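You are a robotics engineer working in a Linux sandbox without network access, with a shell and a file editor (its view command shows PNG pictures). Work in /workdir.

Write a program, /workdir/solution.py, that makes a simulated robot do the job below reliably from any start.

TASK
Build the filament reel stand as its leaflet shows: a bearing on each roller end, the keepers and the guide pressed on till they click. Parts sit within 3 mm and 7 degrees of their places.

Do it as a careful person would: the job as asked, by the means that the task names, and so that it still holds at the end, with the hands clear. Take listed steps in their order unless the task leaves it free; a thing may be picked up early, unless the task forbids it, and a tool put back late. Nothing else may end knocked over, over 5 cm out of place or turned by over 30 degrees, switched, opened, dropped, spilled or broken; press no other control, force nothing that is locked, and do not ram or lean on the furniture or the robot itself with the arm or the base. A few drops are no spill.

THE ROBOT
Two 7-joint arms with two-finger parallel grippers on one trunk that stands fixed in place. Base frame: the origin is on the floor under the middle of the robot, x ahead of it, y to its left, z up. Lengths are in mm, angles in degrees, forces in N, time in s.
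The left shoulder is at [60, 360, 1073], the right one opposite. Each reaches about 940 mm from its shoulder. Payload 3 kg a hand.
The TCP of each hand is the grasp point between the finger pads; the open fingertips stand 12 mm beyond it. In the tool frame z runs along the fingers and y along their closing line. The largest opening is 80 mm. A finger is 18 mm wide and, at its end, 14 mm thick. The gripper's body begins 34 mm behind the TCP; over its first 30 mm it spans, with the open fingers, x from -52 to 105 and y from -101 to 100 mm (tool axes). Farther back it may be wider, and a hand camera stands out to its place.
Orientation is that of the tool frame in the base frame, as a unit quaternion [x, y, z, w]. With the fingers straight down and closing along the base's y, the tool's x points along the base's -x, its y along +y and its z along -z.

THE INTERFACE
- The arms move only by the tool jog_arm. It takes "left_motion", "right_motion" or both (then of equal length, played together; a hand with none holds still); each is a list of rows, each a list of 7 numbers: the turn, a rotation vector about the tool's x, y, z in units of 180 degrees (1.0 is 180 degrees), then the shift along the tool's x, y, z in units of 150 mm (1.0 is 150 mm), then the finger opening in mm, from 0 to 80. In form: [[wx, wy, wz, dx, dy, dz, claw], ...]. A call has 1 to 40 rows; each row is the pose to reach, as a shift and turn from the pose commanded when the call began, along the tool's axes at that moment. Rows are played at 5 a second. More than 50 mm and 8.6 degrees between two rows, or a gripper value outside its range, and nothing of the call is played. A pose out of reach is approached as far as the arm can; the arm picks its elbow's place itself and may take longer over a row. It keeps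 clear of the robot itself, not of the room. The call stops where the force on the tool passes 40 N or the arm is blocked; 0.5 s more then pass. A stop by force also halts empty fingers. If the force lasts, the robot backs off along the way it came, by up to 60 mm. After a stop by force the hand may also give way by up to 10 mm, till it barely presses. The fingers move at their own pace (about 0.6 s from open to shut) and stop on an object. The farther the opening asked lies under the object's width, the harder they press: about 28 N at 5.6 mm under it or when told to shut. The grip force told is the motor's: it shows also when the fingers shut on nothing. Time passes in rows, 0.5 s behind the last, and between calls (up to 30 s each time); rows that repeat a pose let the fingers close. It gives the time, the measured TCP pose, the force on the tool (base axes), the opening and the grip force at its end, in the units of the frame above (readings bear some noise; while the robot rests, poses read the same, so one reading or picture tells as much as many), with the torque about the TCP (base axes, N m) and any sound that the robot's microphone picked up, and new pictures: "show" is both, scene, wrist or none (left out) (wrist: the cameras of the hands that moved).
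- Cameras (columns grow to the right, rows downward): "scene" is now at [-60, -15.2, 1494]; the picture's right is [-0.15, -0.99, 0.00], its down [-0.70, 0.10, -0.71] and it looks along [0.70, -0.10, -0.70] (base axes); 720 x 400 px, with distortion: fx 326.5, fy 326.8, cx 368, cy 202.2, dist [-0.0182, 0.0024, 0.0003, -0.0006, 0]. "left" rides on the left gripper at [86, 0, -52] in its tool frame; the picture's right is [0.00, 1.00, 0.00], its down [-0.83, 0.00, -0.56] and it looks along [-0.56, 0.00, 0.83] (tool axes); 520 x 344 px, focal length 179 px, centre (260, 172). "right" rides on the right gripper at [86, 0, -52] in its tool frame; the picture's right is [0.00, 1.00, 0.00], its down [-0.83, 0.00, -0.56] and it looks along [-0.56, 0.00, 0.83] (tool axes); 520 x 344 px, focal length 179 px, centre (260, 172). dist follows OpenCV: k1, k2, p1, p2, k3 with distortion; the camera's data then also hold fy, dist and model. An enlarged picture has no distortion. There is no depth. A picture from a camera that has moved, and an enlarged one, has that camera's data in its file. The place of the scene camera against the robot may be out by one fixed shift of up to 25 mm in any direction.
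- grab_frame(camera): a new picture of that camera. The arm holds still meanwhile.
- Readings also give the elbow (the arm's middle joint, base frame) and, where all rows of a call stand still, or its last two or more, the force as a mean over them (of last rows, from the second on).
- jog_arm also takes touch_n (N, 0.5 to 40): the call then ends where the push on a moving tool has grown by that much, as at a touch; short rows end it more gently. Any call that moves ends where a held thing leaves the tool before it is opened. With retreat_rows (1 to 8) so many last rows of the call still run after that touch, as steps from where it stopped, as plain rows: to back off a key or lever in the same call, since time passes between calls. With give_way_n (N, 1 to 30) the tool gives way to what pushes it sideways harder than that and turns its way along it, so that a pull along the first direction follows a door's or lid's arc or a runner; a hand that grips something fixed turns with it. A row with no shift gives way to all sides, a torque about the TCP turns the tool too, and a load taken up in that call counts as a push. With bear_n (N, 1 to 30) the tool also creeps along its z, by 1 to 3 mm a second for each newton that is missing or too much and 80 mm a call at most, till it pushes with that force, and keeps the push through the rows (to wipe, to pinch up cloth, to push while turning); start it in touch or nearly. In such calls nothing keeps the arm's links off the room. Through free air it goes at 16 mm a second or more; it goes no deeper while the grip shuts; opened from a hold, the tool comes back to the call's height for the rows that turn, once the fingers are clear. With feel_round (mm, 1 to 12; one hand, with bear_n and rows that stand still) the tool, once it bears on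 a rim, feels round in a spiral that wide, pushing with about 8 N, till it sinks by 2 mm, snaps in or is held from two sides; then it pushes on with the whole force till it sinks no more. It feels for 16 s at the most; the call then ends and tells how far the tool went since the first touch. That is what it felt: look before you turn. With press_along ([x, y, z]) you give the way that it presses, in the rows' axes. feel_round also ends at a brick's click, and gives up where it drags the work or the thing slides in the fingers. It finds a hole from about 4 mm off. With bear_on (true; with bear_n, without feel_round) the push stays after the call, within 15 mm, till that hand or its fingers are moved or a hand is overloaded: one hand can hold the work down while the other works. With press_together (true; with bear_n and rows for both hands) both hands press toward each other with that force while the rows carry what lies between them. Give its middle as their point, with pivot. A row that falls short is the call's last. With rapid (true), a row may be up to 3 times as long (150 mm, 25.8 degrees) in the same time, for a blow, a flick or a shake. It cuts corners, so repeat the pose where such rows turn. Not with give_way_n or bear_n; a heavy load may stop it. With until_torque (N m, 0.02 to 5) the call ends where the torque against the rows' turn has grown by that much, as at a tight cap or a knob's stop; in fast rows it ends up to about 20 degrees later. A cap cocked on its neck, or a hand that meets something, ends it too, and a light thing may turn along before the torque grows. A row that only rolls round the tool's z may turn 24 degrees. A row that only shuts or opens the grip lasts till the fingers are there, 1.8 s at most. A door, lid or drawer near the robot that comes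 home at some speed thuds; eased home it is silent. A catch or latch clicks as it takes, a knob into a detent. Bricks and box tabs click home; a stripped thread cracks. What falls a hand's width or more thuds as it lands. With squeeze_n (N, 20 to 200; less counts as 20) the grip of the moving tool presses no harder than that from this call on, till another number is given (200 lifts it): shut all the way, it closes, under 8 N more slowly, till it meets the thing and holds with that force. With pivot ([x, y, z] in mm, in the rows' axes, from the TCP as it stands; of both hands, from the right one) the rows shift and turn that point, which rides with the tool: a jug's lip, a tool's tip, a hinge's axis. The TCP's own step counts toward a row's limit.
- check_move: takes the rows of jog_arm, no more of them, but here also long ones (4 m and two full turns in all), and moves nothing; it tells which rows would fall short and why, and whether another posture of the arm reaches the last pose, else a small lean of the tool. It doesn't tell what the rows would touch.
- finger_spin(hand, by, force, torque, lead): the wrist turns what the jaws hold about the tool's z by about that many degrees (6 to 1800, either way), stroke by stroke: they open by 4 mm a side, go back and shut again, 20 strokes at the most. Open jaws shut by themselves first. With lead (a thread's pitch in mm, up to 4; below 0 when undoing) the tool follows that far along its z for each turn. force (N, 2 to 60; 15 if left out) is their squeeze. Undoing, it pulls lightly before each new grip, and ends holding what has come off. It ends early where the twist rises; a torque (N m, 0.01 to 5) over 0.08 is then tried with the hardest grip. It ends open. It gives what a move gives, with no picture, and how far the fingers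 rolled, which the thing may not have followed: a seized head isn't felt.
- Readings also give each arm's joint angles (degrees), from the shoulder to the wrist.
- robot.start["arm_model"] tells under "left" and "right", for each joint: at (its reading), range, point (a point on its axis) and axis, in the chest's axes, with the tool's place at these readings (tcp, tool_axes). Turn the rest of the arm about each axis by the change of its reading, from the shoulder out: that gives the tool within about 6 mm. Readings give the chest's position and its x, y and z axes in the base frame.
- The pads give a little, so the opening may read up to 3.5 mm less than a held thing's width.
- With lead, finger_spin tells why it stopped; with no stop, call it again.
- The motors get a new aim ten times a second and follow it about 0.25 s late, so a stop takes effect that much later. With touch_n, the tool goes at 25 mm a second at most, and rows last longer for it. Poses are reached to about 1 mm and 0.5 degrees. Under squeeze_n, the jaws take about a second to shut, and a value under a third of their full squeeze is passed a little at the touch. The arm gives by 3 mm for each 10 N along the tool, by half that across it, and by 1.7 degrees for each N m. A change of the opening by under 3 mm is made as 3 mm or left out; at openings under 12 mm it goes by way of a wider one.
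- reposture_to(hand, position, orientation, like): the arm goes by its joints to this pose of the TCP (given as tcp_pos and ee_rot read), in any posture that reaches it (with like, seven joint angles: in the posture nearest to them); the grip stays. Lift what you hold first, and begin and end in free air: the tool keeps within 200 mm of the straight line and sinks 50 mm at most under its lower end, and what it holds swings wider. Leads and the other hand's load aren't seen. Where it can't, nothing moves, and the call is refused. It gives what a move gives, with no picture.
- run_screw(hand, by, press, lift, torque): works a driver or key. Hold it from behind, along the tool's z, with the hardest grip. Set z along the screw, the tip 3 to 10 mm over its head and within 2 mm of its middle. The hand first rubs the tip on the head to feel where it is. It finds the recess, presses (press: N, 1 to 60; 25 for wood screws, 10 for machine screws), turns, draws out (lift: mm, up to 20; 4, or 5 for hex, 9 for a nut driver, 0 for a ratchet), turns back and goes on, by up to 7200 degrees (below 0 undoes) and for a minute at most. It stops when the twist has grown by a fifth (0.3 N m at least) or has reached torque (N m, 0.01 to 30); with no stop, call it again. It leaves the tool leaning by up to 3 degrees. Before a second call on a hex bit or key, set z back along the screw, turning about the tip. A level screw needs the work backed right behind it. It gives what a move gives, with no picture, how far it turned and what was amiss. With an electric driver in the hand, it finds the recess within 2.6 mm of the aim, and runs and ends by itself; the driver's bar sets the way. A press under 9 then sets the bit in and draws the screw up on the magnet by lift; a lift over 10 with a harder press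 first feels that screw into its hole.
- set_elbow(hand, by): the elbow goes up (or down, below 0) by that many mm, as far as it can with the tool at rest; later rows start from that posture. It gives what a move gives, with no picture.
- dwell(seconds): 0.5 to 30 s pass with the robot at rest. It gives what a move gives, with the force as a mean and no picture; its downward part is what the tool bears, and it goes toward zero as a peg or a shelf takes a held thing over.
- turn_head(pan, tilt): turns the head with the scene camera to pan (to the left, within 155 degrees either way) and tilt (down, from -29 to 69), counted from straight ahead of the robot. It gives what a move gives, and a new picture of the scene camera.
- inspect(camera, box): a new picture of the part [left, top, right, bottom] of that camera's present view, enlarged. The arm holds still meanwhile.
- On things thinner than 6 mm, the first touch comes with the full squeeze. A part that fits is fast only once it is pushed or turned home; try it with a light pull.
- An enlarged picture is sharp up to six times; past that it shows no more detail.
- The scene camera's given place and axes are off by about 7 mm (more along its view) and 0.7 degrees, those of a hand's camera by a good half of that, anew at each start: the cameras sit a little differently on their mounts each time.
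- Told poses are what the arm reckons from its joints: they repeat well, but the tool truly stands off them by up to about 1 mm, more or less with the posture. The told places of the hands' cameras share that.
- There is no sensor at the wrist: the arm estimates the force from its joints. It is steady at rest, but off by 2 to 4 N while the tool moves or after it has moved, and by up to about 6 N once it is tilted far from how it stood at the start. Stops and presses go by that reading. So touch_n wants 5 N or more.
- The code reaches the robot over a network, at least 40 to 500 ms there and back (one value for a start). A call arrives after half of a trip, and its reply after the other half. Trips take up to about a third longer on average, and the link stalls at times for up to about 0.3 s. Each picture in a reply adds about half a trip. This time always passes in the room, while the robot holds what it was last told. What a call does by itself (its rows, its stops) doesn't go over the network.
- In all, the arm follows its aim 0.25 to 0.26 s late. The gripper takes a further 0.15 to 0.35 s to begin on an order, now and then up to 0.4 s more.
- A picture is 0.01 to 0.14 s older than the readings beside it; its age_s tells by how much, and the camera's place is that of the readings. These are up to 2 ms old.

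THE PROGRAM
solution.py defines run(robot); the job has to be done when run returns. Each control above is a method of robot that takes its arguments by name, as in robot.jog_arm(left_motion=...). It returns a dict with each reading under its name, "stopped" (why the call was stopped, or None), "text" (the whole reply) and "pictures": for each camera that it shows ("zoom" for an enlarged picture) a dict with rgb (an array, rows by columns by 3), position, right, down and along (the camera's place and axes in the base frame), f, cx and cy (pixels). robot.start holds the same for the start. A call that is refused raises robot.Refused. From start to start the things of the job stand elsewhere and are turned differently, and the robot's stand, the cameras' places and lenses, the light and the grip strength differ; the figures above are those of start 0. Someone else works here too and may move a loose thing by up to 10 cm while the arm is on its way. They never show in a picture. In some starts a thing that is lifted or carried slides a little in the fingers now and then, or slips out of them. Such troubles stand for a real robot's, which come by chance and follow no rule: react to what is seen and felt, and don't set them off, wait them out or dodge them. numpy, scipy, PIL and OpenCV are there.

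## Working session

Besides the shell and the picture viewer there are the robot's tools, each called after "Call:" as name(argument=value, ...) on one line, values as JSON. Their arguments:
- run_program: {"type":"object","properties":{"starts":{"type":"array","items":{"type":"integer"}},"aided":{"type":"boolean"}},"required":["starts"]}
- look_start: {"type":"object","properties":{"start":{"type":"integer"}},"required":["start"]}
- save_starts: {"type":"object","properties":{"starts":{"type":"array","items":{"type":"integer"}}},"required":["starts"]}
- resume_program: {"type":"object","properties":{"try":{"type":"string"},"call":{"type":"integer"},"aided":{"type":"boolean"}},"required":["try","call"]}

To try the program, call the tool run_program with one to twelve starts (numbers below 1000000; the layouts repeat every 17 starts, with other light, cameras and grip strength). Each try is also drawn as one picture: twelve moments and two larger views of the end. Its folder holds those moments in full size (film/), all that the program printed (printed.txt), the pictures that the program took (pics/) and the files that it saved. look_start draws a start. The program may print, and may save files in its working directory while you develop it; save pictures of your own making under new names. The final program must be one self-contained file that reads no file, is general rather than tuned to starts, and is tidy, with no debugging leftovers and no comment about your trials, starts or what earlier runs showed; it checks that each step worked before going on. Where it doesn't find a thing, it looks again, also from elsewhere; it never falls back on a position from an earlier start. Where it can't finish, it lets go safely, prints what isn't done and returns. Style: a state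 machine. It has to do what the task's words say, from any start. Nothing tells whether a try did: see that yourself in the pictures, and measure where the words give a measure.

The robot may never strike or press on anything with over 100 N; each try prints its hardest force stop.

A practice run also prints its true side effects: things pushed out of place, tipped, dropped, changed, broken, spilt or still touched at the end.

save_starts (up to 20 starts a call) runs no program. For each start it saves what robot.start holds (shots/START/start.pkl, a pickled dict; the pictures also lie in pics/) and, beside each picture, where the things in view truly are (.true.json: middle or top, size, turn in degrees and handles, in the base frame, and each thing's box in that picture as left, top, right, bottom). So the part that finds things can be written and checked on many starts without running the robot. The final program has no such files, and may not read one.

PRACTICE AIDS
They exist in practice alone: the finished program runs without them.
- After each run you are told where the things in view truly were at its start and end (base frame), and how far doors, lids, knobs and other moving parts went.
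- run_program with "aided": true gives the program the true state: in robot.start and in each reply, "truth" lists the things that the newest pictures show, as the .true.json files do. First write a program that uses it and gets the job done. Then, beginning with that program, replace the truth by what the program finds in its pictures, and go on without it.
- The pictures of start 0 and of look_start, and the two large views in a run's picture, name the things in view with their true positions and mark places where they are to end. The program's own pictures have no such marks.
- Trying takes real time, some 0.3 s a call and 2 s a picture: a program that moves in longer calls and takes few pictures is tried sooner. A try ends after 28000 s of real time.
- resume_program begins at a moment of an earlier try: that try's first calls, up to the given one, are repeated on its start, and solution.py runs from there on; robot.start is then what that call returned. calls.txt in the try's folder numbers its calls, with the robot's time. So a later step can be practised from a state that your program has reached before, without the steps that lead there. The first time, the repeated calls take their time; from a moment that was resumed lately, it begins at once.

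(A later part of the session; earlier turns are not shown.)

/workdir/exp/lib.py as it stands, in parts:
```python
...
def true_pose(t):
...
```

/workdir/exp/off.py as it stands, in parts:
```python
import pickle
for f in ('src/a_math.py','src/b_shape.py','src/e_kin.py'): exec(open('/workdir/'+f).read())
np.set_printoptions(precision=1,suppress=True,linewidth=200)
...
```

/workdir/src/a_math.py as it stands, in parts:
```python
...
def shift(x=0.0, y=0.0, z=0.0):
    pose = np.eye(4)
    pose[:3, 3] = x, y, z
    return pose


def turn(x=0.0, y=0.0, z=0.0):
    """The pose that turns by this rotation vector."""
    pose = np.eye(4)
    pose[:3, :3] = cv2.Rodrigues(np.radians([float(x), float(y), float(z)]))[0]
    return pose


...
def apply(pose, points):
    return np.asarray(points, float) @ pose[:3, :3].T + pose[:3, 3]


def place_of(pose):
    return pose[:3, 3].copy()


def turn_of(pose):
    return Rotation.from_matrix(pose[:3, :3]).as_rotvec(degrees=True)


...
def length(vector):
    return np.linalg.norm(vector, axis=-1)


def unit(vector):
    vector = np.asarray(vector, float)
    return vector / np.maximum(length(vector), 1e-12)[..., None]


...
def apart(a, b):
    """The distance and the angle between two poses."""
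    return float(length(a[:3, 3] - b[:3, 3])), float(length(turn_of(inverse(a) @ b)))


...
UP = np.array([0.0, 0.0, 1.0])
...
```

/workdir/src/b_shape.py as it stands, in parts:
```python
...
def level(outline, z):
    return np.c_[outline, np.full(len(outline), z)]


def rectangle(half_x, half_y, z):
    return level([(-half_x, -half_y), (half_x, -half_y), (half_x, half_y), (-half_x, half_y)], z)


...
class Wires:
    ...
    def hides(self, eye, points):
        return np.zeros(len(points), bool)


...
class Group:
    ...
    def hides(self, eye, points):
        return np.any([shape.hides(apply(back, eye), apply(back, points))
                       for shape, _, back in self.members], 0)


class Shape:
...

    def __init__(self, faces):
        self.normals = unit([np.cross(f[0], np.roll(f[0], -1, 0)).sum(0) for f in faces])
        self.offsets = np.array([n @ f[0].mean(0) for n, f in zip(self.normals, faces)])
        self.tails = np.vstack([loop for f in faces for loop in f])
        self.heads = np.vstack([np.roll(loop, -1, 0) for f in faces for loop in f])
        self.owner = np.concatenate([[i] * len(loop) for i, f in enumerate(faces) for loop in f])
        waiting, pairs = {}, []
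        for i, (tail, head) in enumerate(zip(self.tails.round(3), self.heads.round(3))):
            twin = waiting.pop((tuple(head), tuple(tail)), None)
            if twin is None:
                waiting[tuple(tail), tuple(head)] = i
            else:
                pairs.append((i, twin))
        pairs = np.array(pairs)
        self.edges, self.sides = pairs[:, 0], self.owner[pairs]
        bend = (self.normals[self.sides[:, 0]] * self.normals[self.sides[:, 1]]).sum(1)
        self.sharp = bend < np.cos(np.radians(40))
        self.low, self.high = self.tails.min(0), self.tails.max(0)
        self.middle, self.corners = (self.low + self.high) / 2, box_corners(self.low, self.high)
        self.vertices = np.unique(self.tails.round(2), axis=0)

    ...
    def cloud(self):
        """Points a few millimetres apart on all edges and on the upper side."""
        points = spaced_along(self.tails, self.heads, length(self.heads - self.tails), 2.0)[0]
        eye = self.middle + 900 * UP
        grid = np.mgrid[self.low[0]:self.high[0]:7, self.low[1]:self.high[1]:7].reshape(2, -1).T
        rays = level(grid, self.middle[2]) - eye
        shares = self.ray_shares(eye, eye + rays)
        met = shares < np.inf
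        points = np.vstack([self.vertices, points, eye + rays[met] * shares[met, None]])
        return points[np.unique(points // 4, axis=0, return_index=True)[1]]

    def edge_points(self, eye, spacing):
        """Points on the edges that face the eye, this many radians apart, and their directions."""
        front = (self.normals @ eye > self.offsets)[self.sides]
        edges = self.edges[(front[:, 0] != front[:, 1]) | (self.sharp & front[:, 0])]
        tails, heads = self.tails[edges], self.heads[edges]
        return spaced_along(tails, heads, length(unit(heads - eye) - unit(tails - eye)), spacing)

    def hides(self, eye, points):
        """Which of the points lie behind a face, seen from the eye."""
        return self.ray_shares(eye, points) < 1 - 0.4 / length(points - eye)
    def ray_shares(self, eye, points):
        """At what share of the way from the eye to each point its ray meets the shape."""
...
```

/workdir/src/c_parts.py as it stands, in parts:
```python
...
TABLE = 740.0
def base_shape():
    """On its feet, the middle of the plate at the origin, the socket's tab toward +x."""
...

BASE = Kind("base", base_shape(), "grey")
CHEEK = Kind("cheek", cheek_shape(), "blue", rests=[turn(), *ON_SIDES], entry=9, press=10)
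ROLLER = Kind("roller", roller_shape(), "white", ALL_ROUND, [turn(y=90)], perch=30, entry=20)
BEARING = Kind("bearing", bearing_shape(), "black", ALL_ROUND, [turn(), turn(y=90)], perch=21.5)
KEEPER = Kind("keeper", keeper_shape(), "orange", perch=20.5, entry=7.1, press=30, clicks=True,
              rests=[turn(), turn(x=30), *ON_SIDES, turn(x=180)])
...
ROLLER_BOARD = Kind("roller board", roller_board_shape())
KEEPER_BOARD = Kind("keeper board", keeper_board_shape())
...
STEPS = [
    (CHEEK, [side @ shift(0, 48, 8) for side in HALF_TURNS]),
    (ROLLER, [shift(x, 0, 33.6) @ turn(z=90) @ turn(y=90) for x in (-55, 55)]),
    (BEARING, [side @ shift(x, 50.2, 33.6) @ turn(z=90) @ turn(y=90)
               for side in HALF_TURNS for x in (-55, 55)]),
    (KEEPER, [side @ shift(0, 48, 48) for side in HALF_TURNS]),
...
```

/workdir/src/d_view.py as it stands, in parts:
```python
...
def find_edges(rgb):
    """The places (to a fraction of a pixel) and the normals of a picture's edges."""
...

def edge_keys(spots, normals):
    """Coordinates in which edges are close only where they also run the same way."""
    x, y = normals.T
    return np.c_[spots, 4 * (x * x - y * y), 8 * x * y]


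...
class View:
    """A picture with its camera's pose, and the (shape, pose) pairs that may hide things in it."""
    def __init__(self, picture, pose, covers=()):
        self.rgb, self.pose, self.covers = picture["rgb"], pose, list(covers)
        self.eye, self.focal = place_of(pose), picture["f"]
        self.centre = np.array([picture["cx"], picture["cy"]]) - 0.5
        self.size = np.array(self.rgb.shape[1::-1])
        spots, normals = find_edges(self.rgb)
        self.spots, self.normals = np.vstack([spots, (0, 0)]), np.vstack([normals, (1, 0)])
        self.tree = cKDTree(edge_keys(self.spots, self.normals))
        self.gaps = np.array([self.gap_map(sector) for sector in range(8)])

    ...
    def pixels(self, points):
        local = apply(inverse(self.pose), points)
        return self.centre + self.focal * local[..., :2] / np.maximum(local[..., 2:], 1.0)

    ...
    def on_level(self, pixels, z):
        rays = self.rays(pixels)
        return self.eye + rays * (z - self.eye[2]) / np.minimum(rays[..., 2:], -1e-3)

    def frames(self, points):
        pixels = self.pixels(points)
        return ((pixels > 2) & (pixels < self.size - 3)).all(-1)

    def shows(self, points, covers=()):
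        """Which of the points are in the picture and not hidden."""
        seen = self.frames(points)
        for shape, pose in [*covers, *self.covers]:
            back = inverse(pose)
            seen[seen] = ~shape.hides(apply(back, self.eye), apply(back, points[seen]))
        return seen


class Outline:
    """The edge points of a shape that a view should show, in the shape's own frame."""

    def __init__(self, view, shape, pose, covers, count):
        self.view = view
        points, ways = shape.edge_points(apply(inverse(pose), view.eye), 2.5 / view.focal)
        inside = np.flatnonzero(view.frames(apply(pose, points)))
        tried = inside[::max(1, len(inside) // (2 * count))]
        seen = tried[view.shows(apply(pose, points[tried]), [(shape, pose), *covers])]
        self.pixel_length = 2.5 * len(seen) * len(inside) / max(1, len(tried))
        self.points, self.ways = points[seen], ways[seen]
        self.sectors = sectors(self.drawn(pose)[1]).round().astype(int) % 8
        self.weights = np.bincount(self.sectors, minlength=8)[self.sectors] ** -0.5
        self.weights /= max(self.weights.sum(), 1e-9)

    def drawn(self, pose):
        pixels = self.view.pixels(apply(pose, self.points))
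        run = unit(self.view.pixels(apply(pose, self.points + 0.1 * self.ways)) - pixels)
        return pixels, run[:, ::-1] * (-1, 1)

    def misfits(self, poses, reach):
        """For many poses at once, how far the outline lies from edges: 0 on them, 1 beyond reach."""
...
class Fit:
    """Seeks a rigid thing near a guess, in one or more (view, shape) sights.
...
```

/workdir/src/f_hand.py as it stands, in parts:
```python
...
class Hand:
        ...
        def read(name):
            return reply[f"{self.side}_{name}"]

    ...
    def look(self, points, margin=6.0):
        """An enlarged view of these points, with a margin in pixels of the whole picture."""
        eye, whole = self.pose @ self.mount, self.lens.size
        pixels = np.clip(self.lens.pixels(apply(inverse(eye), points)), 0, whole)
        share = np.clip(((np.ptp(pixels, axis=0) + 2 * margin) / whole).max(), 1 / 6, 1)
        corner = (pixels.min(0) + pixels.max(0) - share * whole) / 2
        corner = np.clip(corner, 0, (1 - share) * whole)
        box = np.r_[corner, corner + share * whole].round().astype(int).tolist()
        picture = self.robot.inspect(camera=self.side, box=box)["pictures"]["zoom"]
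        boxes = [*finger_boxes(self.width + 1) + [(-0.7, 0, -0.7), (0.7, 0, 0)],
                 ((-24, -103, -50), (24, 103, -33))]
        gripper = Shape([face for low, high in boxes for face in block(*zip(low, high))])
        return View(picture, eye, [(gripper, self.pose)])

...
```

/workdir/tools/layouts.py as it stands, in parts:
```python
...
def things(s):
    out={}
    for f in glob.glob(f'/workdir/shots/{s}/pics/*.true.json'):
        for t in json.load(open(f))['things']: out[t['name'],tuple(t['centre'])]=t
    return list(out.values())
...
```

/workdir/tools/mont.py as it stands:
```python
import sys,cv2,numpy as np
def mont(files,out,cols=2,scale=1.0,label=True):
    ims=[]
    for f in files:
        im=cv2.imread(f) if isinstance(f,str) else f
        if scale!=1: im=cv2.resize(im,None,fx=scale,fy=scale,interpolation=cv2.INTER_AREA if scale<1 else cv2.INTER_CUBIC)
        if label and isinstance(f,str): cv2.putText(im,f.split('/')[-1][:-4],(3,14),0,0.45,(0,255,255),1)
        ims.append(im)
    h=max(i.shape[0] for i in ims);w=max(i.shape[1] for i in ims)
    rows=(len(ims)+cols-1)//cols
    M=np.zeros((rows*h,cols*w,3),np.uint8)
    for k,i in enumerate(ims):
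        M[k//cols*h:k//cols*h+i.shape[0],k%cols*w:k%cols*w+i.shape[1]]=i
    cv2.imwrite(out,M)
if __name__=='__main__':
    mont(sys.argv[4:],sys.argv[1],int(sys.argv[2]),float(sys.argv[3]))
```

View /workdir/view/a.png

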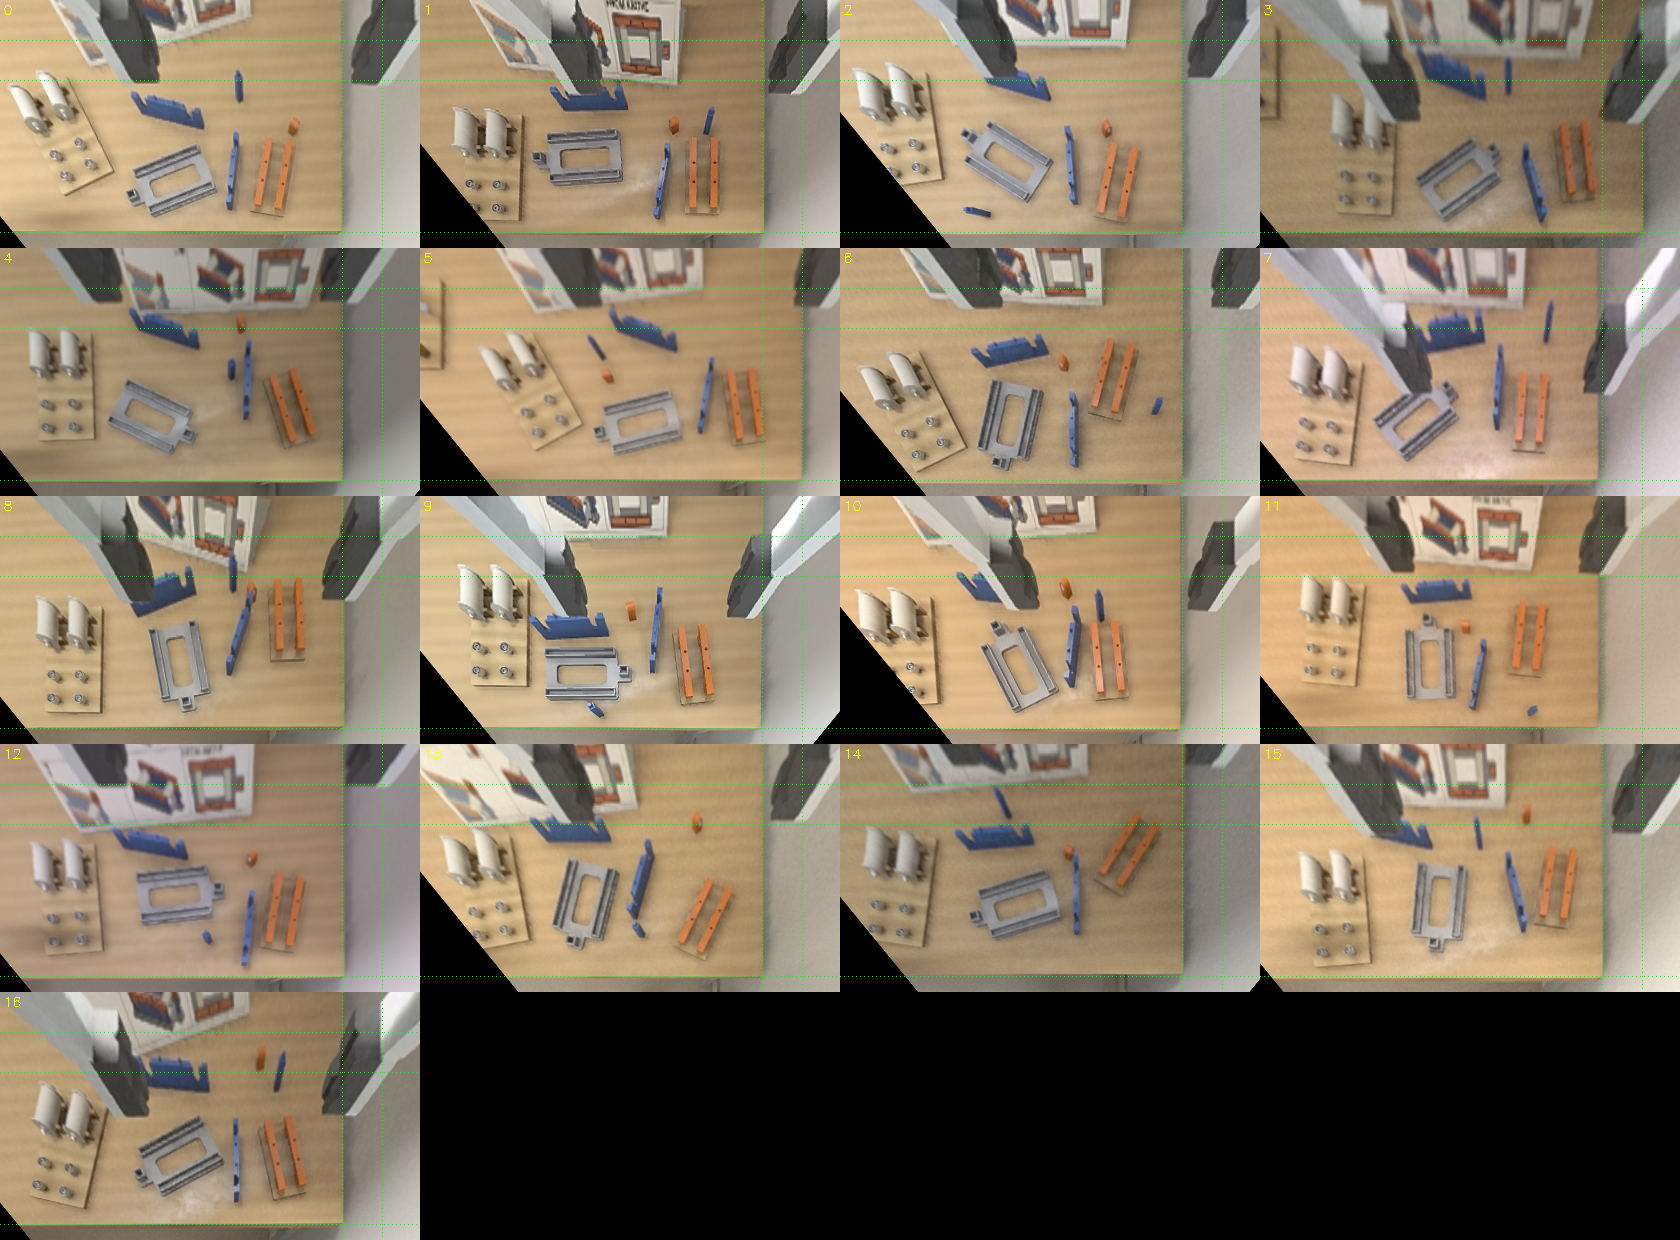

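```bash
cd /workdir && cat > exp/leaf.py <<'E'
exec(open('/workdir/exp/lib.py').read())
S=pickle.load(open('runs/020_start22/shots.pkl','rb'))
V=[View(s['pic'],s['pose']@s['mount']) for s in (S[0],S[10])]
print(V[0].on_level([(217,214),(232,244),(89,222)],TABLE),V[1].on_level([(226,227),(365,214)],TABLE))
a,b=V[1].on_level([(226,227),(365,214)],TABLE);u=unit(b-a);n=np.cross(u,UP)
best=[]
for off in range(-10,11,5):
  for lean in range(0,40,2):
    s,h=np.mgrid[10:130:2,10:250:2]
    P=a+off*n+s[...,None]*u+h[...,None]*(UP+np.tan(np.radians(lean))*n)
    I=[cv2.remap(v.rgb,v.pixels(P).astype(np.float32),None,cv2.INTER_LINEAR).astype(float) for v in V]
    I=[i[...,0]-i[...,2] for i in I]
    best.append((np.corrcoef(I[0].ravel(),I[1].ravel())[0,1],off,lean))
print(sorted(best)[-5:])
E
python exp/leaf.py
```

```text
[[ 943.66   42.26  740.  ]
 [1137.63   67.67  740.  ]
 [ 991.66 -374.36  740.  ]] [[1008.44 -373.51  740.  ]
 [ 940.3    44.46  740.  ]]
[(np.float64(0.7618508638818555), -10, 30), (np.float64(0.7773307233379708), -5, 24), (np.float64(0.7803202192159496), -5, 26), (np.float64(0.7814553234870347), -10, 26), (np.float64(0.7880363186186794), -10, 28)]
```

```bash
cd /workdir && python - <<'E'
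import re
p='src/b_shape.py';s=open(p).read()
s=s.replace('''    def __init__(self, faces):
        self.normals''','''    def __init__(self, faces):
        self.faces = faces
        self.normals''')
s=s.replace('''        eye = self.middle + 900 * UP
        grid = np.mgrid[self.low[0]:self.high[0]:7, self.low[1]:self.high[1]:7].reshape(2, -1).T
        rays = level(grid, self.middle[2]) - eye
        shares = self.ray_shares(eye, eye + rays)
        met = shares < np.inf
        points = np.vstack([self.vertices, points, eye + rays[met] * shares[met, None]])
        return points[np.unique(points // 4, axis=0, return_index=True)[1]]
''','''        grid = np.mgrid[self.low[0]:self.high[0]:7, self.low[1]:self.high[1]:7].reshape(2, -1).T
        points = np.vstack([self.vertices, points, self.hits(900 * UP, level(grid, self.middle[2]))])
        return points[np.unique(points // 4, axis=0, return_index=True)[1]]

    @functools.cached_property
    def skin(self):
        """A few dozen points spread over the faces."""
        dice = np.random.default_rng(0)
        points = [self.hits(eye, dice.uniform(self.low, self.high, (60, 3)))
                  for eye in rectangle(500, 500, 900)]
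        return dice.permutation(np.vstack(points))[:48]

    def hits(self, eye, points):
        shares = self.ray_shares(eye, points)
        return eye + (points - eye)[shares < np.inf] * shares[shares < np.inf, None]
''')
open(p,'w').write(s)

p='src/d_view.py';s=open(p).read()
s=s.replace('''        spots, normals = find_edges(self.rgb)
        self.spots, self.normals = np.vstack([spots, (0, 0)]), np.vstack([normals, (1, 0)])
''','''        self.grid = np.dstack(np.meshgrid(*map(np.arange, self.size)))
        logs = np.log(cv2.GaussianBlur(self.rgb.astype(np.float32), (0, 0), 0.8) + 6)
        self.tints = logs[..., [0, 2]] - logs[..., [1]]
        spots, normals = find_edges(self.rgb)
        self.spots, self.normals = np.vstack([spots, (0, 0)]), np.vstack([normals, (1, 0)])
''')
s=s.replace('''            seen[seen] = ~shape.hides(apply(back, self.eye), apply(back, points[seen]))
        return seen
''','''            seen[seen] = ~shape.hides(apply(back, self.eye), apply(back, points[seen]))
        return seen

    def silhouette(self, solids, margin=0):
        """The pixels that these (shape, pose) pairs cover, grown by a margin."""
        mask = np.zeros(self.rgb.shape[:2], np.uint8)
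        for shape, pose in solids:
            pixels = (8 * self.pixels(apply(pose, shape.tails))).astype(np.int32)
            for face in shape.faces:
                *loops, pixels = np.split(pixels, np.cumsum([len(loop) for loop in face]))
                cv2.fillPoly(mask, loops, 1, shift=3)
        return grown(mask, margin)

    def painted(self, colour, wood):
        """The pixels of a colour, judged against the wood's tint. Plain is white, grey or black."""
        red, blue = np.moveaxis(self.tints - wood, -1, 0)
        cool = 0.87 * blue - 0.5 * red
        return {"orange": red > 0.2, "blue": cool > 0.56, "plain": np.abs(cool - 0.37) < 0.19,
                "wood": (red < 0.2) & (cool < 0.18)}[colour]

    def read(self, image, points):
        """The values of an image of this view's size where these points lie."""
        pixels = np.clip(self.pixels(points) + 0.5, 0, self.size - 1).astype(int)
        return image[pixels[..., 1], pixels[..., 0]]
''')
s=s.replace('''def edge_keys(spots''','''def grown(mask, margin):
    """The mask grown by so many pixels, or shrunk where the margin is below zero."""
    disc = cv2.getStructuringElement(cv2.MORPH_ELLIPSE, (2 * abs(int(margin)) + 1,) * 2)
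    return (cv2.dilate if margin > 0 else cv2.erode)(mask.astype(np.uint8), disc) > 0


def blobs(mask, least):
    """The connected patches of a mask that have at least so many pixels, the largest first."""
    _, labels, stats, _ = cv2.connectedComponentsWithStats(mask.astype(np.uint8))
    return [labels == i for i in np.argsort(-stats[:, 4]) if i and stats[i, 4] >= least]


def edge_keys(spots''')
open(p,'w').write(s)

p='src/c_parts.py';s=open(p).read()
s=s.replace('base_shape(), "grey")','base_shape(), "plain")').replace('"white"','"plain"').replace('"black"','"plain"')
s+='''COUNTS = {BASE: 1, **{kind: len(seats) for kind, seats in STEPS}}

# Where the boards carry their parts.
PERCHES = {
    ROLLER_BOARD: {BEARING: [(x, y) for x in (-105, -50) for y in (-32, 32)],
                   ROLLER: [(62, -35), (62, 35)]},
    KEEPER_BOARD: {KEEPER: [(0, -24), (0, 24)]},
}
'''
open(p,'w').write(s)

p='src/f_hand.py';s=open(p).read()
s=s.replace('''        box = np.r_[corner, corner + share * whole].round().astype(int).tolist()
        picture''','''        return self.picture(corner, corner + share * whole)

    def overview(self):
        return self.picture((0, 0), self.lens.size)

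    def picture(self, corner, far_corner):
        box = np.r_[corner, far_corner].round().astype(int).tolist()
        picture''').replace("return View(picture, eye, [(gripper","return View(picture, self.pose @ self.mount, [(gripper")
open(p,'w').write(s)
E
cat > src/g_room.py <<'E'


# ---------------------------------------------------------------- what stands on the table

@dataclass(eq=False)
class Thing:
    """A part or a board. A fitted part also has its seat, in the base's frame."""
    kind: Kind
    pose: np.ndarray
    seat: np.ndarray = None

    @property
    def solid(self):
        return self.kind.shape, self.pose

    @property
    def cloud(self):
        return apply(self.pose, self.kind.shape.cloud)

    @property
    def middle(self):
        return apply(self.pose, self.kind.shape.middle)


def level_match(own, seen):
    """The level pose that best lays the points own (x, y) on seen, and the worst miss."""
    own, seen = np.array(own) @ (1, 1j), np.array(seen) @ (1, 1j)
    angle = np.angle(np.vdot(own - own.mean(), seen - seen.mean()))
    offsets = seen - own * np.exp(1j * angle)
    pose = shift(offsets.mean().real, offsets.mean().imag, TABLE) @ turn(z=np.degrees(angle))
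    return pose, np.abs(offsets - offsets.mean()).max()


class Room:
    """The things found so far, the table's edges, and all else as a cloud of clutter."""

    MAP = np.dstack([*np.mgrid[440:1120:5, -760:520:5], np.full((136, 256), TABLE)])
    LEAFLET_LEAN = 0.32

    def __init__(self, view):
        """Takes the surroundings from an overview of the table."""
        self.things = []
        x, y = self.MAP[:, 0, 0], self.MAP[0, :, 1]
        seen = view.frames(self.MAP) & ~view.read(view.silhouette(view.covers, 4), self.MAP)
        rows, columns = (x > 570) & (x < 850), np.abs(y + 100) < 350
        self.wood = np.median(view.read(view.tints, self.MAP[seen & np.outer(rows, columns)]), 0)
        wooden = seen & view.read(view.painted("wood", self.wood), self.MAP)
        wooden = blobs(grown(grown(wooden, -1), 1), 0)[0]
        self.front = np.median(x[wooden.argmax(0)][columns])
        self.right = np.median(y[wooden.argmax(1)][rows])
        broad = grown(grown(~wooden, -9), 9) & np.outer(x > 800, y > self.right + 20)
        paper = grown(seen & broad & view.read(view.painted("plain", self.wood), self.MAP), -1)
        paper[-1] = True
        feet = x[paper.argmax(0)] - 8
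        self.back = (feet + 0.4 * np.abs(y - y[:, None])).min(1)
        self.clutter = np.vstack([level(np.c_[self.back + self.LEAFLET_LEAN * z, y][::2], TABLE + z)
                                  for z in range(0, 280, 10)])

    def on_table(self, points, margin=0.0):
        x, y = points[..., 0], points[..., 1]
        back = np.interp(y, self.MAP[0, :, 1], self.back)
        return (x > self.front + margin) & (x < back - margin) & (y > self.right + margin) & (y < 480)

    def of_kind(self, kind):
        return [thing for thing in self.things if thing.kind is kind]

    def loose(self, kind):
        return [thing for thing in self.of_kind(kind) if thing.seat is None]

    def missing(self):
        return [kind for kind, count in COUNTS.items() if len(self.of_kind(kind)) < count]

    @property
    def base(self):
        return self.of_kind(BASE)[0]

    @property
    def stand(self):
        return [thing for thing in self.things if thing.kind is BASE or thing.seat is not None]

    def move_stand(self, pose):
        for thing in self.stand:
            thing.pose = pose if thing.kind is BASE else pose @ thing.seat

    def next_step(self):
        """The first kind of part that is not yet all fitted, and its free seats."""
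        for kind, seats in STEPS:
            free = [seat for seat in seats if not any(t.seat is seat for t in self.things)]
            if free:
                return kind, free
        return None, []

    def covers(self, things):
        """What may hide these things."""
        return [other.solid for other in self.things if other.kind.colour and other not in things
                and length(other.middle - things[0].middle) < 220]

    def place_boards(self):
        """Tells where the wooden boards lie from the parts that they carry."""
        for board, perches in PERCHES.items():
            carried = {kind: [t.pose[:2, 3] for t in self.loose(kind)
                              if abs(t.pose[2, 3] - TABLE - kind.perch) < 4] for kind in perches}
            seen = sum(carried.values(), [])
            if len(seen) < min(5, sum(map(len, perches.values()))):
                continue
            orders = [itertools.permutations(perches[kind], len(carried[kind])) for kind in perches]
            matches = [level_match(sum(order, ()), seen) for order in itertools.product(*orders)]
            pose, miss = min(matches, key=lambda match: match[1])
            if miss < 10:
                self.things = [t for t in self.things if t.kind is not board] + [Thing(board, pose)]
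E
cat > src/h_find.py <<'E'


# ---------------------------------------------------------------- finding the parts

def postures(kind):
    """The ways in which a part may lie at the origin of the table, at all headings."""
    usual = [shift(z=TABLE + kind.perch) @ kind.rests[0]] if kind.perch else []
    step = 7.5 if length(kind.shape.high - kind.shape.low) > 100 else 22.5
    found = []
    for lying in usual + [kind.lying(rest) for rest in kind.rests]:
        for yaw in np.arange(0, 360, step):
            pose = turn(z=yaw) @ lying
            if yaw and (kind.is_round and lying[2, 2] > 0.9
                        or any(np.allclose(pose, lying @ twin) for twin in kind.twins)):
                break
            found.append(pose)
    return found


def guesses(view, kind, mask):
    """The few poses in which a part lies best within the mask and along the picture's edges."""
    soft = cv2.blur(mask.astype(np.float32), (5, 5))
    hull = cv2.convexHull(view.grid[mask].astype(np.int32))
    inside = cv2.fillConvexPoly(np.zeros(mask.shape, np.uint8), hull, 1) > 0
    pitch = max(2, int(np.sqrt(inside.sum() / 450)))
    pixels = view.grid[::pitch, ::pitch][inside[::pitch, ::pitch]]
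    filled = []
    for posture in postures(kind):
        middle = apply(posture, kind.shape.middle)
        offsets = view.on_level(pixels, middle[2]) - middle
        fills = view.read(soft, offsets[:, None] + apply(posture, kind.shape.skin)).mean(1)
        best = np.argsort(-fills)[:60]
        filled.append((fills[best], np.array([shift(*o) @ posture for o in offsets[best]])))
    rated = []
    for fills, poses in sorted(filled, key=lambda pair: -pair[0][0])[:40]:
        outline = Outline(view, kind.shape, poses[0], (), 50)
        if fills[0] > 0.5 and outline.pixel_length > 30:
            merits = fills - 0.7 * outline.misfits(poses, 2 * pitch + 4)
            rated.append((merits.max(), poses[merits.argmax()]))
    return [pose for _, pose in sorted(rated, key=lambda pair: -pair[0])[:8]]


def flat_spread(doubt, twist):
    """The spread of a thing that keeps its height and its level."""
    return doubt, doubt, 0.5, 0.3, 0.3, twist


def unexplained(room, view, colour):
    """The pixels of this colour on the table that belong to no known part."""
    known = [thing.solid for thing in room.things if thing.kind.colour] + view.covers
    mask = view.painted(colour, room.wood) & ~view.silhouette(known, view.focal / 90)
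    if colour == "plain":
        mask &= ~grown(view.painted("blue", room.wood), 2)
    height = TABLE if colour == "plain" else TABLE + 15
    return mask & room.on_table(view.on_level(view.grid, height), 4)


def spot(room, view, kind, region):
    """The part of this kind that lies in a region of the view, or None."""
    mask = grown(grown(unexplained(room, view, kind.colour) & region, -1), 1)
    if not mask.any():
        return None
    place = view.on_level(view.grid[mask].mean(0), TABLE)
    if mask.sum() < 0.5 * np.prod(np.sort(kind.shape.high - kind.shape.low)[::2]) * (
            view.focal / length(place - view.eye)) ** 2:
        return None
    covers = room.covers([Thing(kind, shift(*place))])
    twist = 450 / length(kind.shape.high - kind.shape.low)
    best, merit = None, 0.0
    for guess in guesses(view, kind, mask):
        fit = Fit([(view, kind.shape)], guess, (3, 3, 1.5, 0.4, 0.4, twist), None, covers, 1500)
        shown = view.silhouette([(kind.shape, fit.pose)])
        fill, share = mask[shown].sum() / (shown.sum() + 1), shown[mask].mean()
        note("spot", kind, fit, fill, share, view)
        if fit.score > 0.45 and fill > 0.4 and fit.score + 0.5 * (fill + share) > merit:
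            best, merit = Thing(kind, fit.pose), fit.score + 0.5 * (fill + share)
    return best


def search(room, hand, overview):
    """Looks closely at the unexplained patches of an overview while parts are missing."""
    for colour in ("blue", "orange", "plain"):
        for patch in blobs(grown(unexplained(room, overview, colour), 1), 20)[:16]:
            kinds = [kind for kind in room.missing() if kind.colour == colour]
            if not kinds:
                break
            view = hand.look(overview.on_level(overview.grid[patch], TABLE))
            region = overview.read(grown(patch, 2), view.on_level(view.grid, TABLE))
            for kind in kinds:
                while kind in room.missing() and (thing := spot(room, view, kind, region)):
                    room.things.append(thing)
    room.place_boards()
E
cat > exp/f1.py <<'E'
exec(open('/workdir/exp/lib.py').read())
def note(tag,kind,fit,fill,share,view): 
    if fit.score>.35: print('   ',kind.name,place_of(fit.pose),turn_of(fit.pose).round(),np.array([fit.score,fill,share]))
S=pickle.load(open('runs/020_start22/shots.pkl','rb'))[10:]
P=S[0]['pose']@S[0]['mount']
class FH:
    def look(self,points,margin=6):
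        px=ov.pixels(points);whole=ov.size
        share=np.clip(((np.ptp(px,axis=0)+2*margin)/whole).max(),1/4,1);c=np.clip((px.min(0)+px.max(0)-share*whole)/2,0,(1-share)*whole)
        f=ov.focal/share;cx,cy=(ov.centre+.5-c)/share;out=np.zeros((344,520,3),np.uint8)
        for s in S:
            p=s['pic'];uv=((ov.grid+.5-(cx,cy))/f*p['f']+(p['cx'],p['cy'])-.5).astype(np.float32)
            ok=(uv>=0).all(2)&(uv<=(519,343)).all(2);out[ok]=cv2.remap(p['rgb'],uv,None,cv2.INTER_LINEAR)[ok]
        return View(dict(rgb=out,f=f,cx=cx,cy=cy),P)
ov=View(S[0]['pic'],P)
t=time.time();room=Room(ov);print(time.time()-t,room.front,room.right,room.back[::10],room.wood)
search(room,FH(),ov);print(time.time()-t)
T=[true_pose(t) for t in layout_things(5)]
for th in room.things:
    print(th.kind.name,min((np.array(apart(th.pose@tw,p)) for k,p in T if k is th.kind for tw in k.twins),key=sum))
E
python exp/f1.py
```

```text
0.00904536247253418 520.0 -620.0 [1085. 1065. 1045. 1025. 1023. 1043. 1036. 1016.  996.  982.  977.  969.  962.  957.  949.  942.  944.  964.  984. 1004. 1024. 1044. 1064. 1084. 1104. 1107.] [ 0.18 -0.33]
    cheek [ 869.46 -235.6   738.04] [   0.   -0. -110.] [0.73 0.91 1.  ]
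    cheek [ 868.42 -235.91  738.82] [-0. -0. 70.] [0.44 0.86 0.99]
    cheek [ 869.27 -235.62  738.16] [   0.   -0. -110.] [0.73 0.91 1.  ]
    cheek [ 868.63 -235.88  738.69] [-0. -0. 70.] [0.45 0.87 0.99]
    cheek [ 712.81 -382.17  738.86] [  0.  -0. 170.] [0.58 0.68 0.96]
    cheek [ 713.   -382.31  738.67] [  0.   0. -10.] [0.79 0.69 1.  ]
    cheek [ 712.89 -382.27  738.77] [  0.   0. -10.] [0.78 0.69 1.  ]
    cheek [ 712.99 -382.28  738.58] [  0.  -0. 170.] [0.58 0.68 0.96]
    cheek [ 712.89 -381.44  738.91] [  0.   0. 174.] [0.36 0.61 0.9 ]
    cheek [ 712.95 -382.29  738.72] [  0.   0. -10.] [0.8  0.69 1.  ]
    post [996.2  428.93 746.54] [-69.  69.  69.] [0.41 0.47 0.42]
    post [1026.24  421.52  748.91] [-85.  57.  85.] [0.36 0.65 0.65]
    post [1053.42  465.19  746.28] [ 95.  48. -95.] [0.38 0.69 0.31]
    post [ 826.43 -123.68  737.83] [ 0. -0. 42.] [0.81 0.74 1.  ]
    post [ 824.87 -126.77  746.68] [-18.  89.  18.] [0.52 0.88 0.78]
    post [ 826.76 -123.51  737.51] [ 0. -0. 42.] [0.82 0.74 1.  ]
    post [ 826.58 -123.59  737.71] [ 0. -0. 43.] [0.83 0.73 1.  ]
    post [ 824.77 -126.2   739.54] [ 0. -0. 22.] [0.44 0.8  0.94]
    post [ 865.6  -107.96  746.47] [ 112.   27. -112.] [0.38 0.82 0.77]
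    keeper [ 698.71 -500.67  758.96] [-0.  0.  9.] [0.87 1.   0.96]
    keeper [ 705.16 -506.95  751.08] [-0. -1. 10.] [0.68 1.   0.91]
    keeper [ 702.86 -506.71  748.12] [  -1.   -1. -172.] [0.61 1.   0.84]
    keeper [ 697.96 -497.02  759.38] [  -1.   -0. -172.] [0.67 1.   0.89]
    keeper [ 704.27 -510.52  748.55] [-90.  -7.   7.] [0.36 0.87 0.68]
    keeper [ 691.35 -452.91  759.32] [-0.  0.  9.] [0.87 1.   0.96]
    keeper [ 690.86 -449.69  759.24] [  -0.   -0. -171.] [0.67 1.   0.9 ]
    keeper [ 696.52 -457.29  752.44] [-0. -1. 10.] [0.72 1.   0.92]
    keeper [ 695.45 -457.4   748.03] [  -0.   -1. -171.] [0.56 1.   0.85]
    keeper [ 698.36 -465.28  742.7 ] [30.  2.  9.] [0.41 0.99 0.75]
    guide [ 782.61 -136.98  747.77] [ 78. -54. -54.] [0.73 0.96 0.96]
    guide [ 769.89 -142.5   738.52] [ -0.   0. 103.] [0.79 0.92 1.  ]
    guide [ 761.02 -144.45  748.12] [59. 84. 84.] [0.65 0.97 0.94]
    guide [ 781.7  -137.19  748.22] [ 114.   19. -120.] [0.5  0.91 0.95]
    guide [ 769.89 -142.53  738.53] [ -0.  -0. 103.] [0.76 0.93 1.  ]
    guide [ 763.99 -143.81  739.93] [-0.  0. 22.] [0.51 0.87 0.93]
    guide [ 751.72 -149.36  747.58] [-20.  85.  21.] [0.39 0.74 0.79]
    guide [ 754.22 -153.79  748.08] [-32.  83.  34.] [0.39 0.72 0.83]
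    base [ 658.42 -226.78  738.99] [  0.  -0. 104.] [0.8  0.99 0.99]
    base [ 658.26 -226.79  739.19] [  0.   0. 104.] [0.82 0.99 0.99]
    base [ 658.24 -226.79  739.28] [ -0.   0. -76.] [0.73 0.93 0.91]
    base [ 658.24 -226.75  739.15] [ -0.   0. -76.] [0.69 0.93 0.91]
    base [ 655.91 -226.15  737.81] [  0.   0. -73.] [0.38 0.87 0.86]
    roller [781.23 116.34 759.82] [-22.  87.  22.] [0.61 0.86 0.97]
    roller [771.87 104.05 769.38] [-23.  88.  23.] [0.8  0.84 1.  ]
    roller [783.11 122.66 755.48] [-24.  88.  24.] [0.55 0.87 0.95]
    roller [782.74 122.17 755.78] [-24.  88.  24.] [0.55 0.87 0.94]
    roller [771.63 103.73 769.61] [-23.  88.  23.] [0.81 0.84 1.  ]
    roller [771.6  103.7  769.64] [-23.  88.  23.] [0.8  0.84 1.  ]
    roller [781.54 117.06 758.8 ] [-22.  88.  22.] [0.55 0.85 0.95]
    roller [813.22  50.31 762.64] [-22.  87.  23.] [0.74 0.9  0.98]
    roller [805.1   42.3  769.93] [-23.  88.  23.] [0.8  0.88 1.  ]
    roller [814.93  51.75 760.95] [-22.  87.  23.] [0.64 0.9  0.97]
    roller [817.75  57.35 756.19] [-24.  88.  24.] [0.55 0.9  0.94]
    roller [805.29  42.47 769.77] [-23.  88.  23.] [0.8  0.88 1.  ]
    roller [805.33  42.51 769.73] [-23.  88.  23.] [0.79 0.88 1.  ]
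    roller [825.91  54.83 756.39] [-30.  86.  30.] [0.36 0.76 0.75]
    roller [806.91  37.12 769.84] [-29.  86.  29.] [0.44 0.72 0.79]
    bearing [940.51 333.08 761.79] [ 0. -0.  1.] [0.66 1.   0.18]
    bearing [969.96 372.93 743.19] [ 1. -0. -8.] [0.65 1.   0.16]
    bearing [969.31 353.58 749.46] [-123.    9.  123.] [0.38 0.94 0.17]
    bearing [987.06 337.27 762.9 ] [-0. -0.  6.] [0.36 0.73 0.17]
    bearing [634.5   34.28 747.9 ] [ 1. -0.  0.] [0.8  0.73 0.98]
    bearing [628.76  22.08 759.92] [-0.  0. -2.] [0.89 0.69 1.  ]
    bearing [635.54  36.85 751.35] [-51.  79.  51.] [0.68 0.69 0.97]
    bearing [635.76  37.24 751.07] [-51.  79.  51.] [0.7  0.7  0.98]
    bearing [635.9   37.59 750.83] [-50.  79.  51.] [0.72 0.7  0.98]
    bearing [635.52  36.83 751.37] [-51.  79.  51.] [0.71 0.69 0.97]
    bearing [637.2   22.67 750.38] [-113.   26.  113.] [0.36 0.43 0.25]
    bearing [634.79  34.54 753.14] [-49.  80.  49.] [0.68 0.69 0.98]
    bearing [666.75 -24.66 748.44] [ 1. -0.  1.] [0.85 0.76 0.97]
    bearing [660.2  -33.98 759.71] [-0.  0. -7.] [0.91 0.71 0.99]
    bearing [667.35 -23.86 753.92] [-42.  83.  42.] [0.81 0.73 0.96]
    bearing [667.3  -23.94 753.97] [-42.  83.  42.] [0.8  0.73 0.96]
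    bearing [667.19 -24.08 754.16] [-42.  83.  42.] [0.8  0.73 0.96]
    bearing [667.25 -24.04 754.08] [-42.  83.  42.] [0.8  0.73 0.96]
    bearing [669.97 -23.21 751.84] [-62.  74.  62.] [0.4  0.73 0.92]
    bearing [685.17  63.49 746.66] [ 1. -0.  9.] [0.76 0.7  0.98]
    bearing [676.62  48.42 760.21] [-0.  0.  2.] [0.82 0.65 1.  ]
    bearing [685.4   63.4  751.62] [-45.  81.  45.] [0.51 0.62 0.97]
    bearing [684.96  62.49 752.3 ] [-44.  82.  44.] [0.51 0.61 0.97]
    bearing [685.37  63.62 751.52] [-46.  81.  46.] [0.51 0.62 0.97]
    bearing [684.83  62.03 752.66] [-43.  82.  43.] [0.49 0.61 0.97]
    bearing [687.47  51.48 749.41] [-109.   31.  109.] [0.53 0.39 0.24]
7.003931522369385
cheek [2.08 0.27]
cheek [1.31 0.28]
post [2.4  1.36]
keeper [1.63 0.65]
keeper [1.52 0.67]
guide [1.56 1.03]
base [1.74 0.15]
roller [2.72 0.4 ]
roller [3.12 0.47]
bearing [387.53   1.26]
bearing [2.28 2.38]
bearing [2.21 7.12]
bearing [1.94 2.06]
keeper board [0.99 0.75]
```

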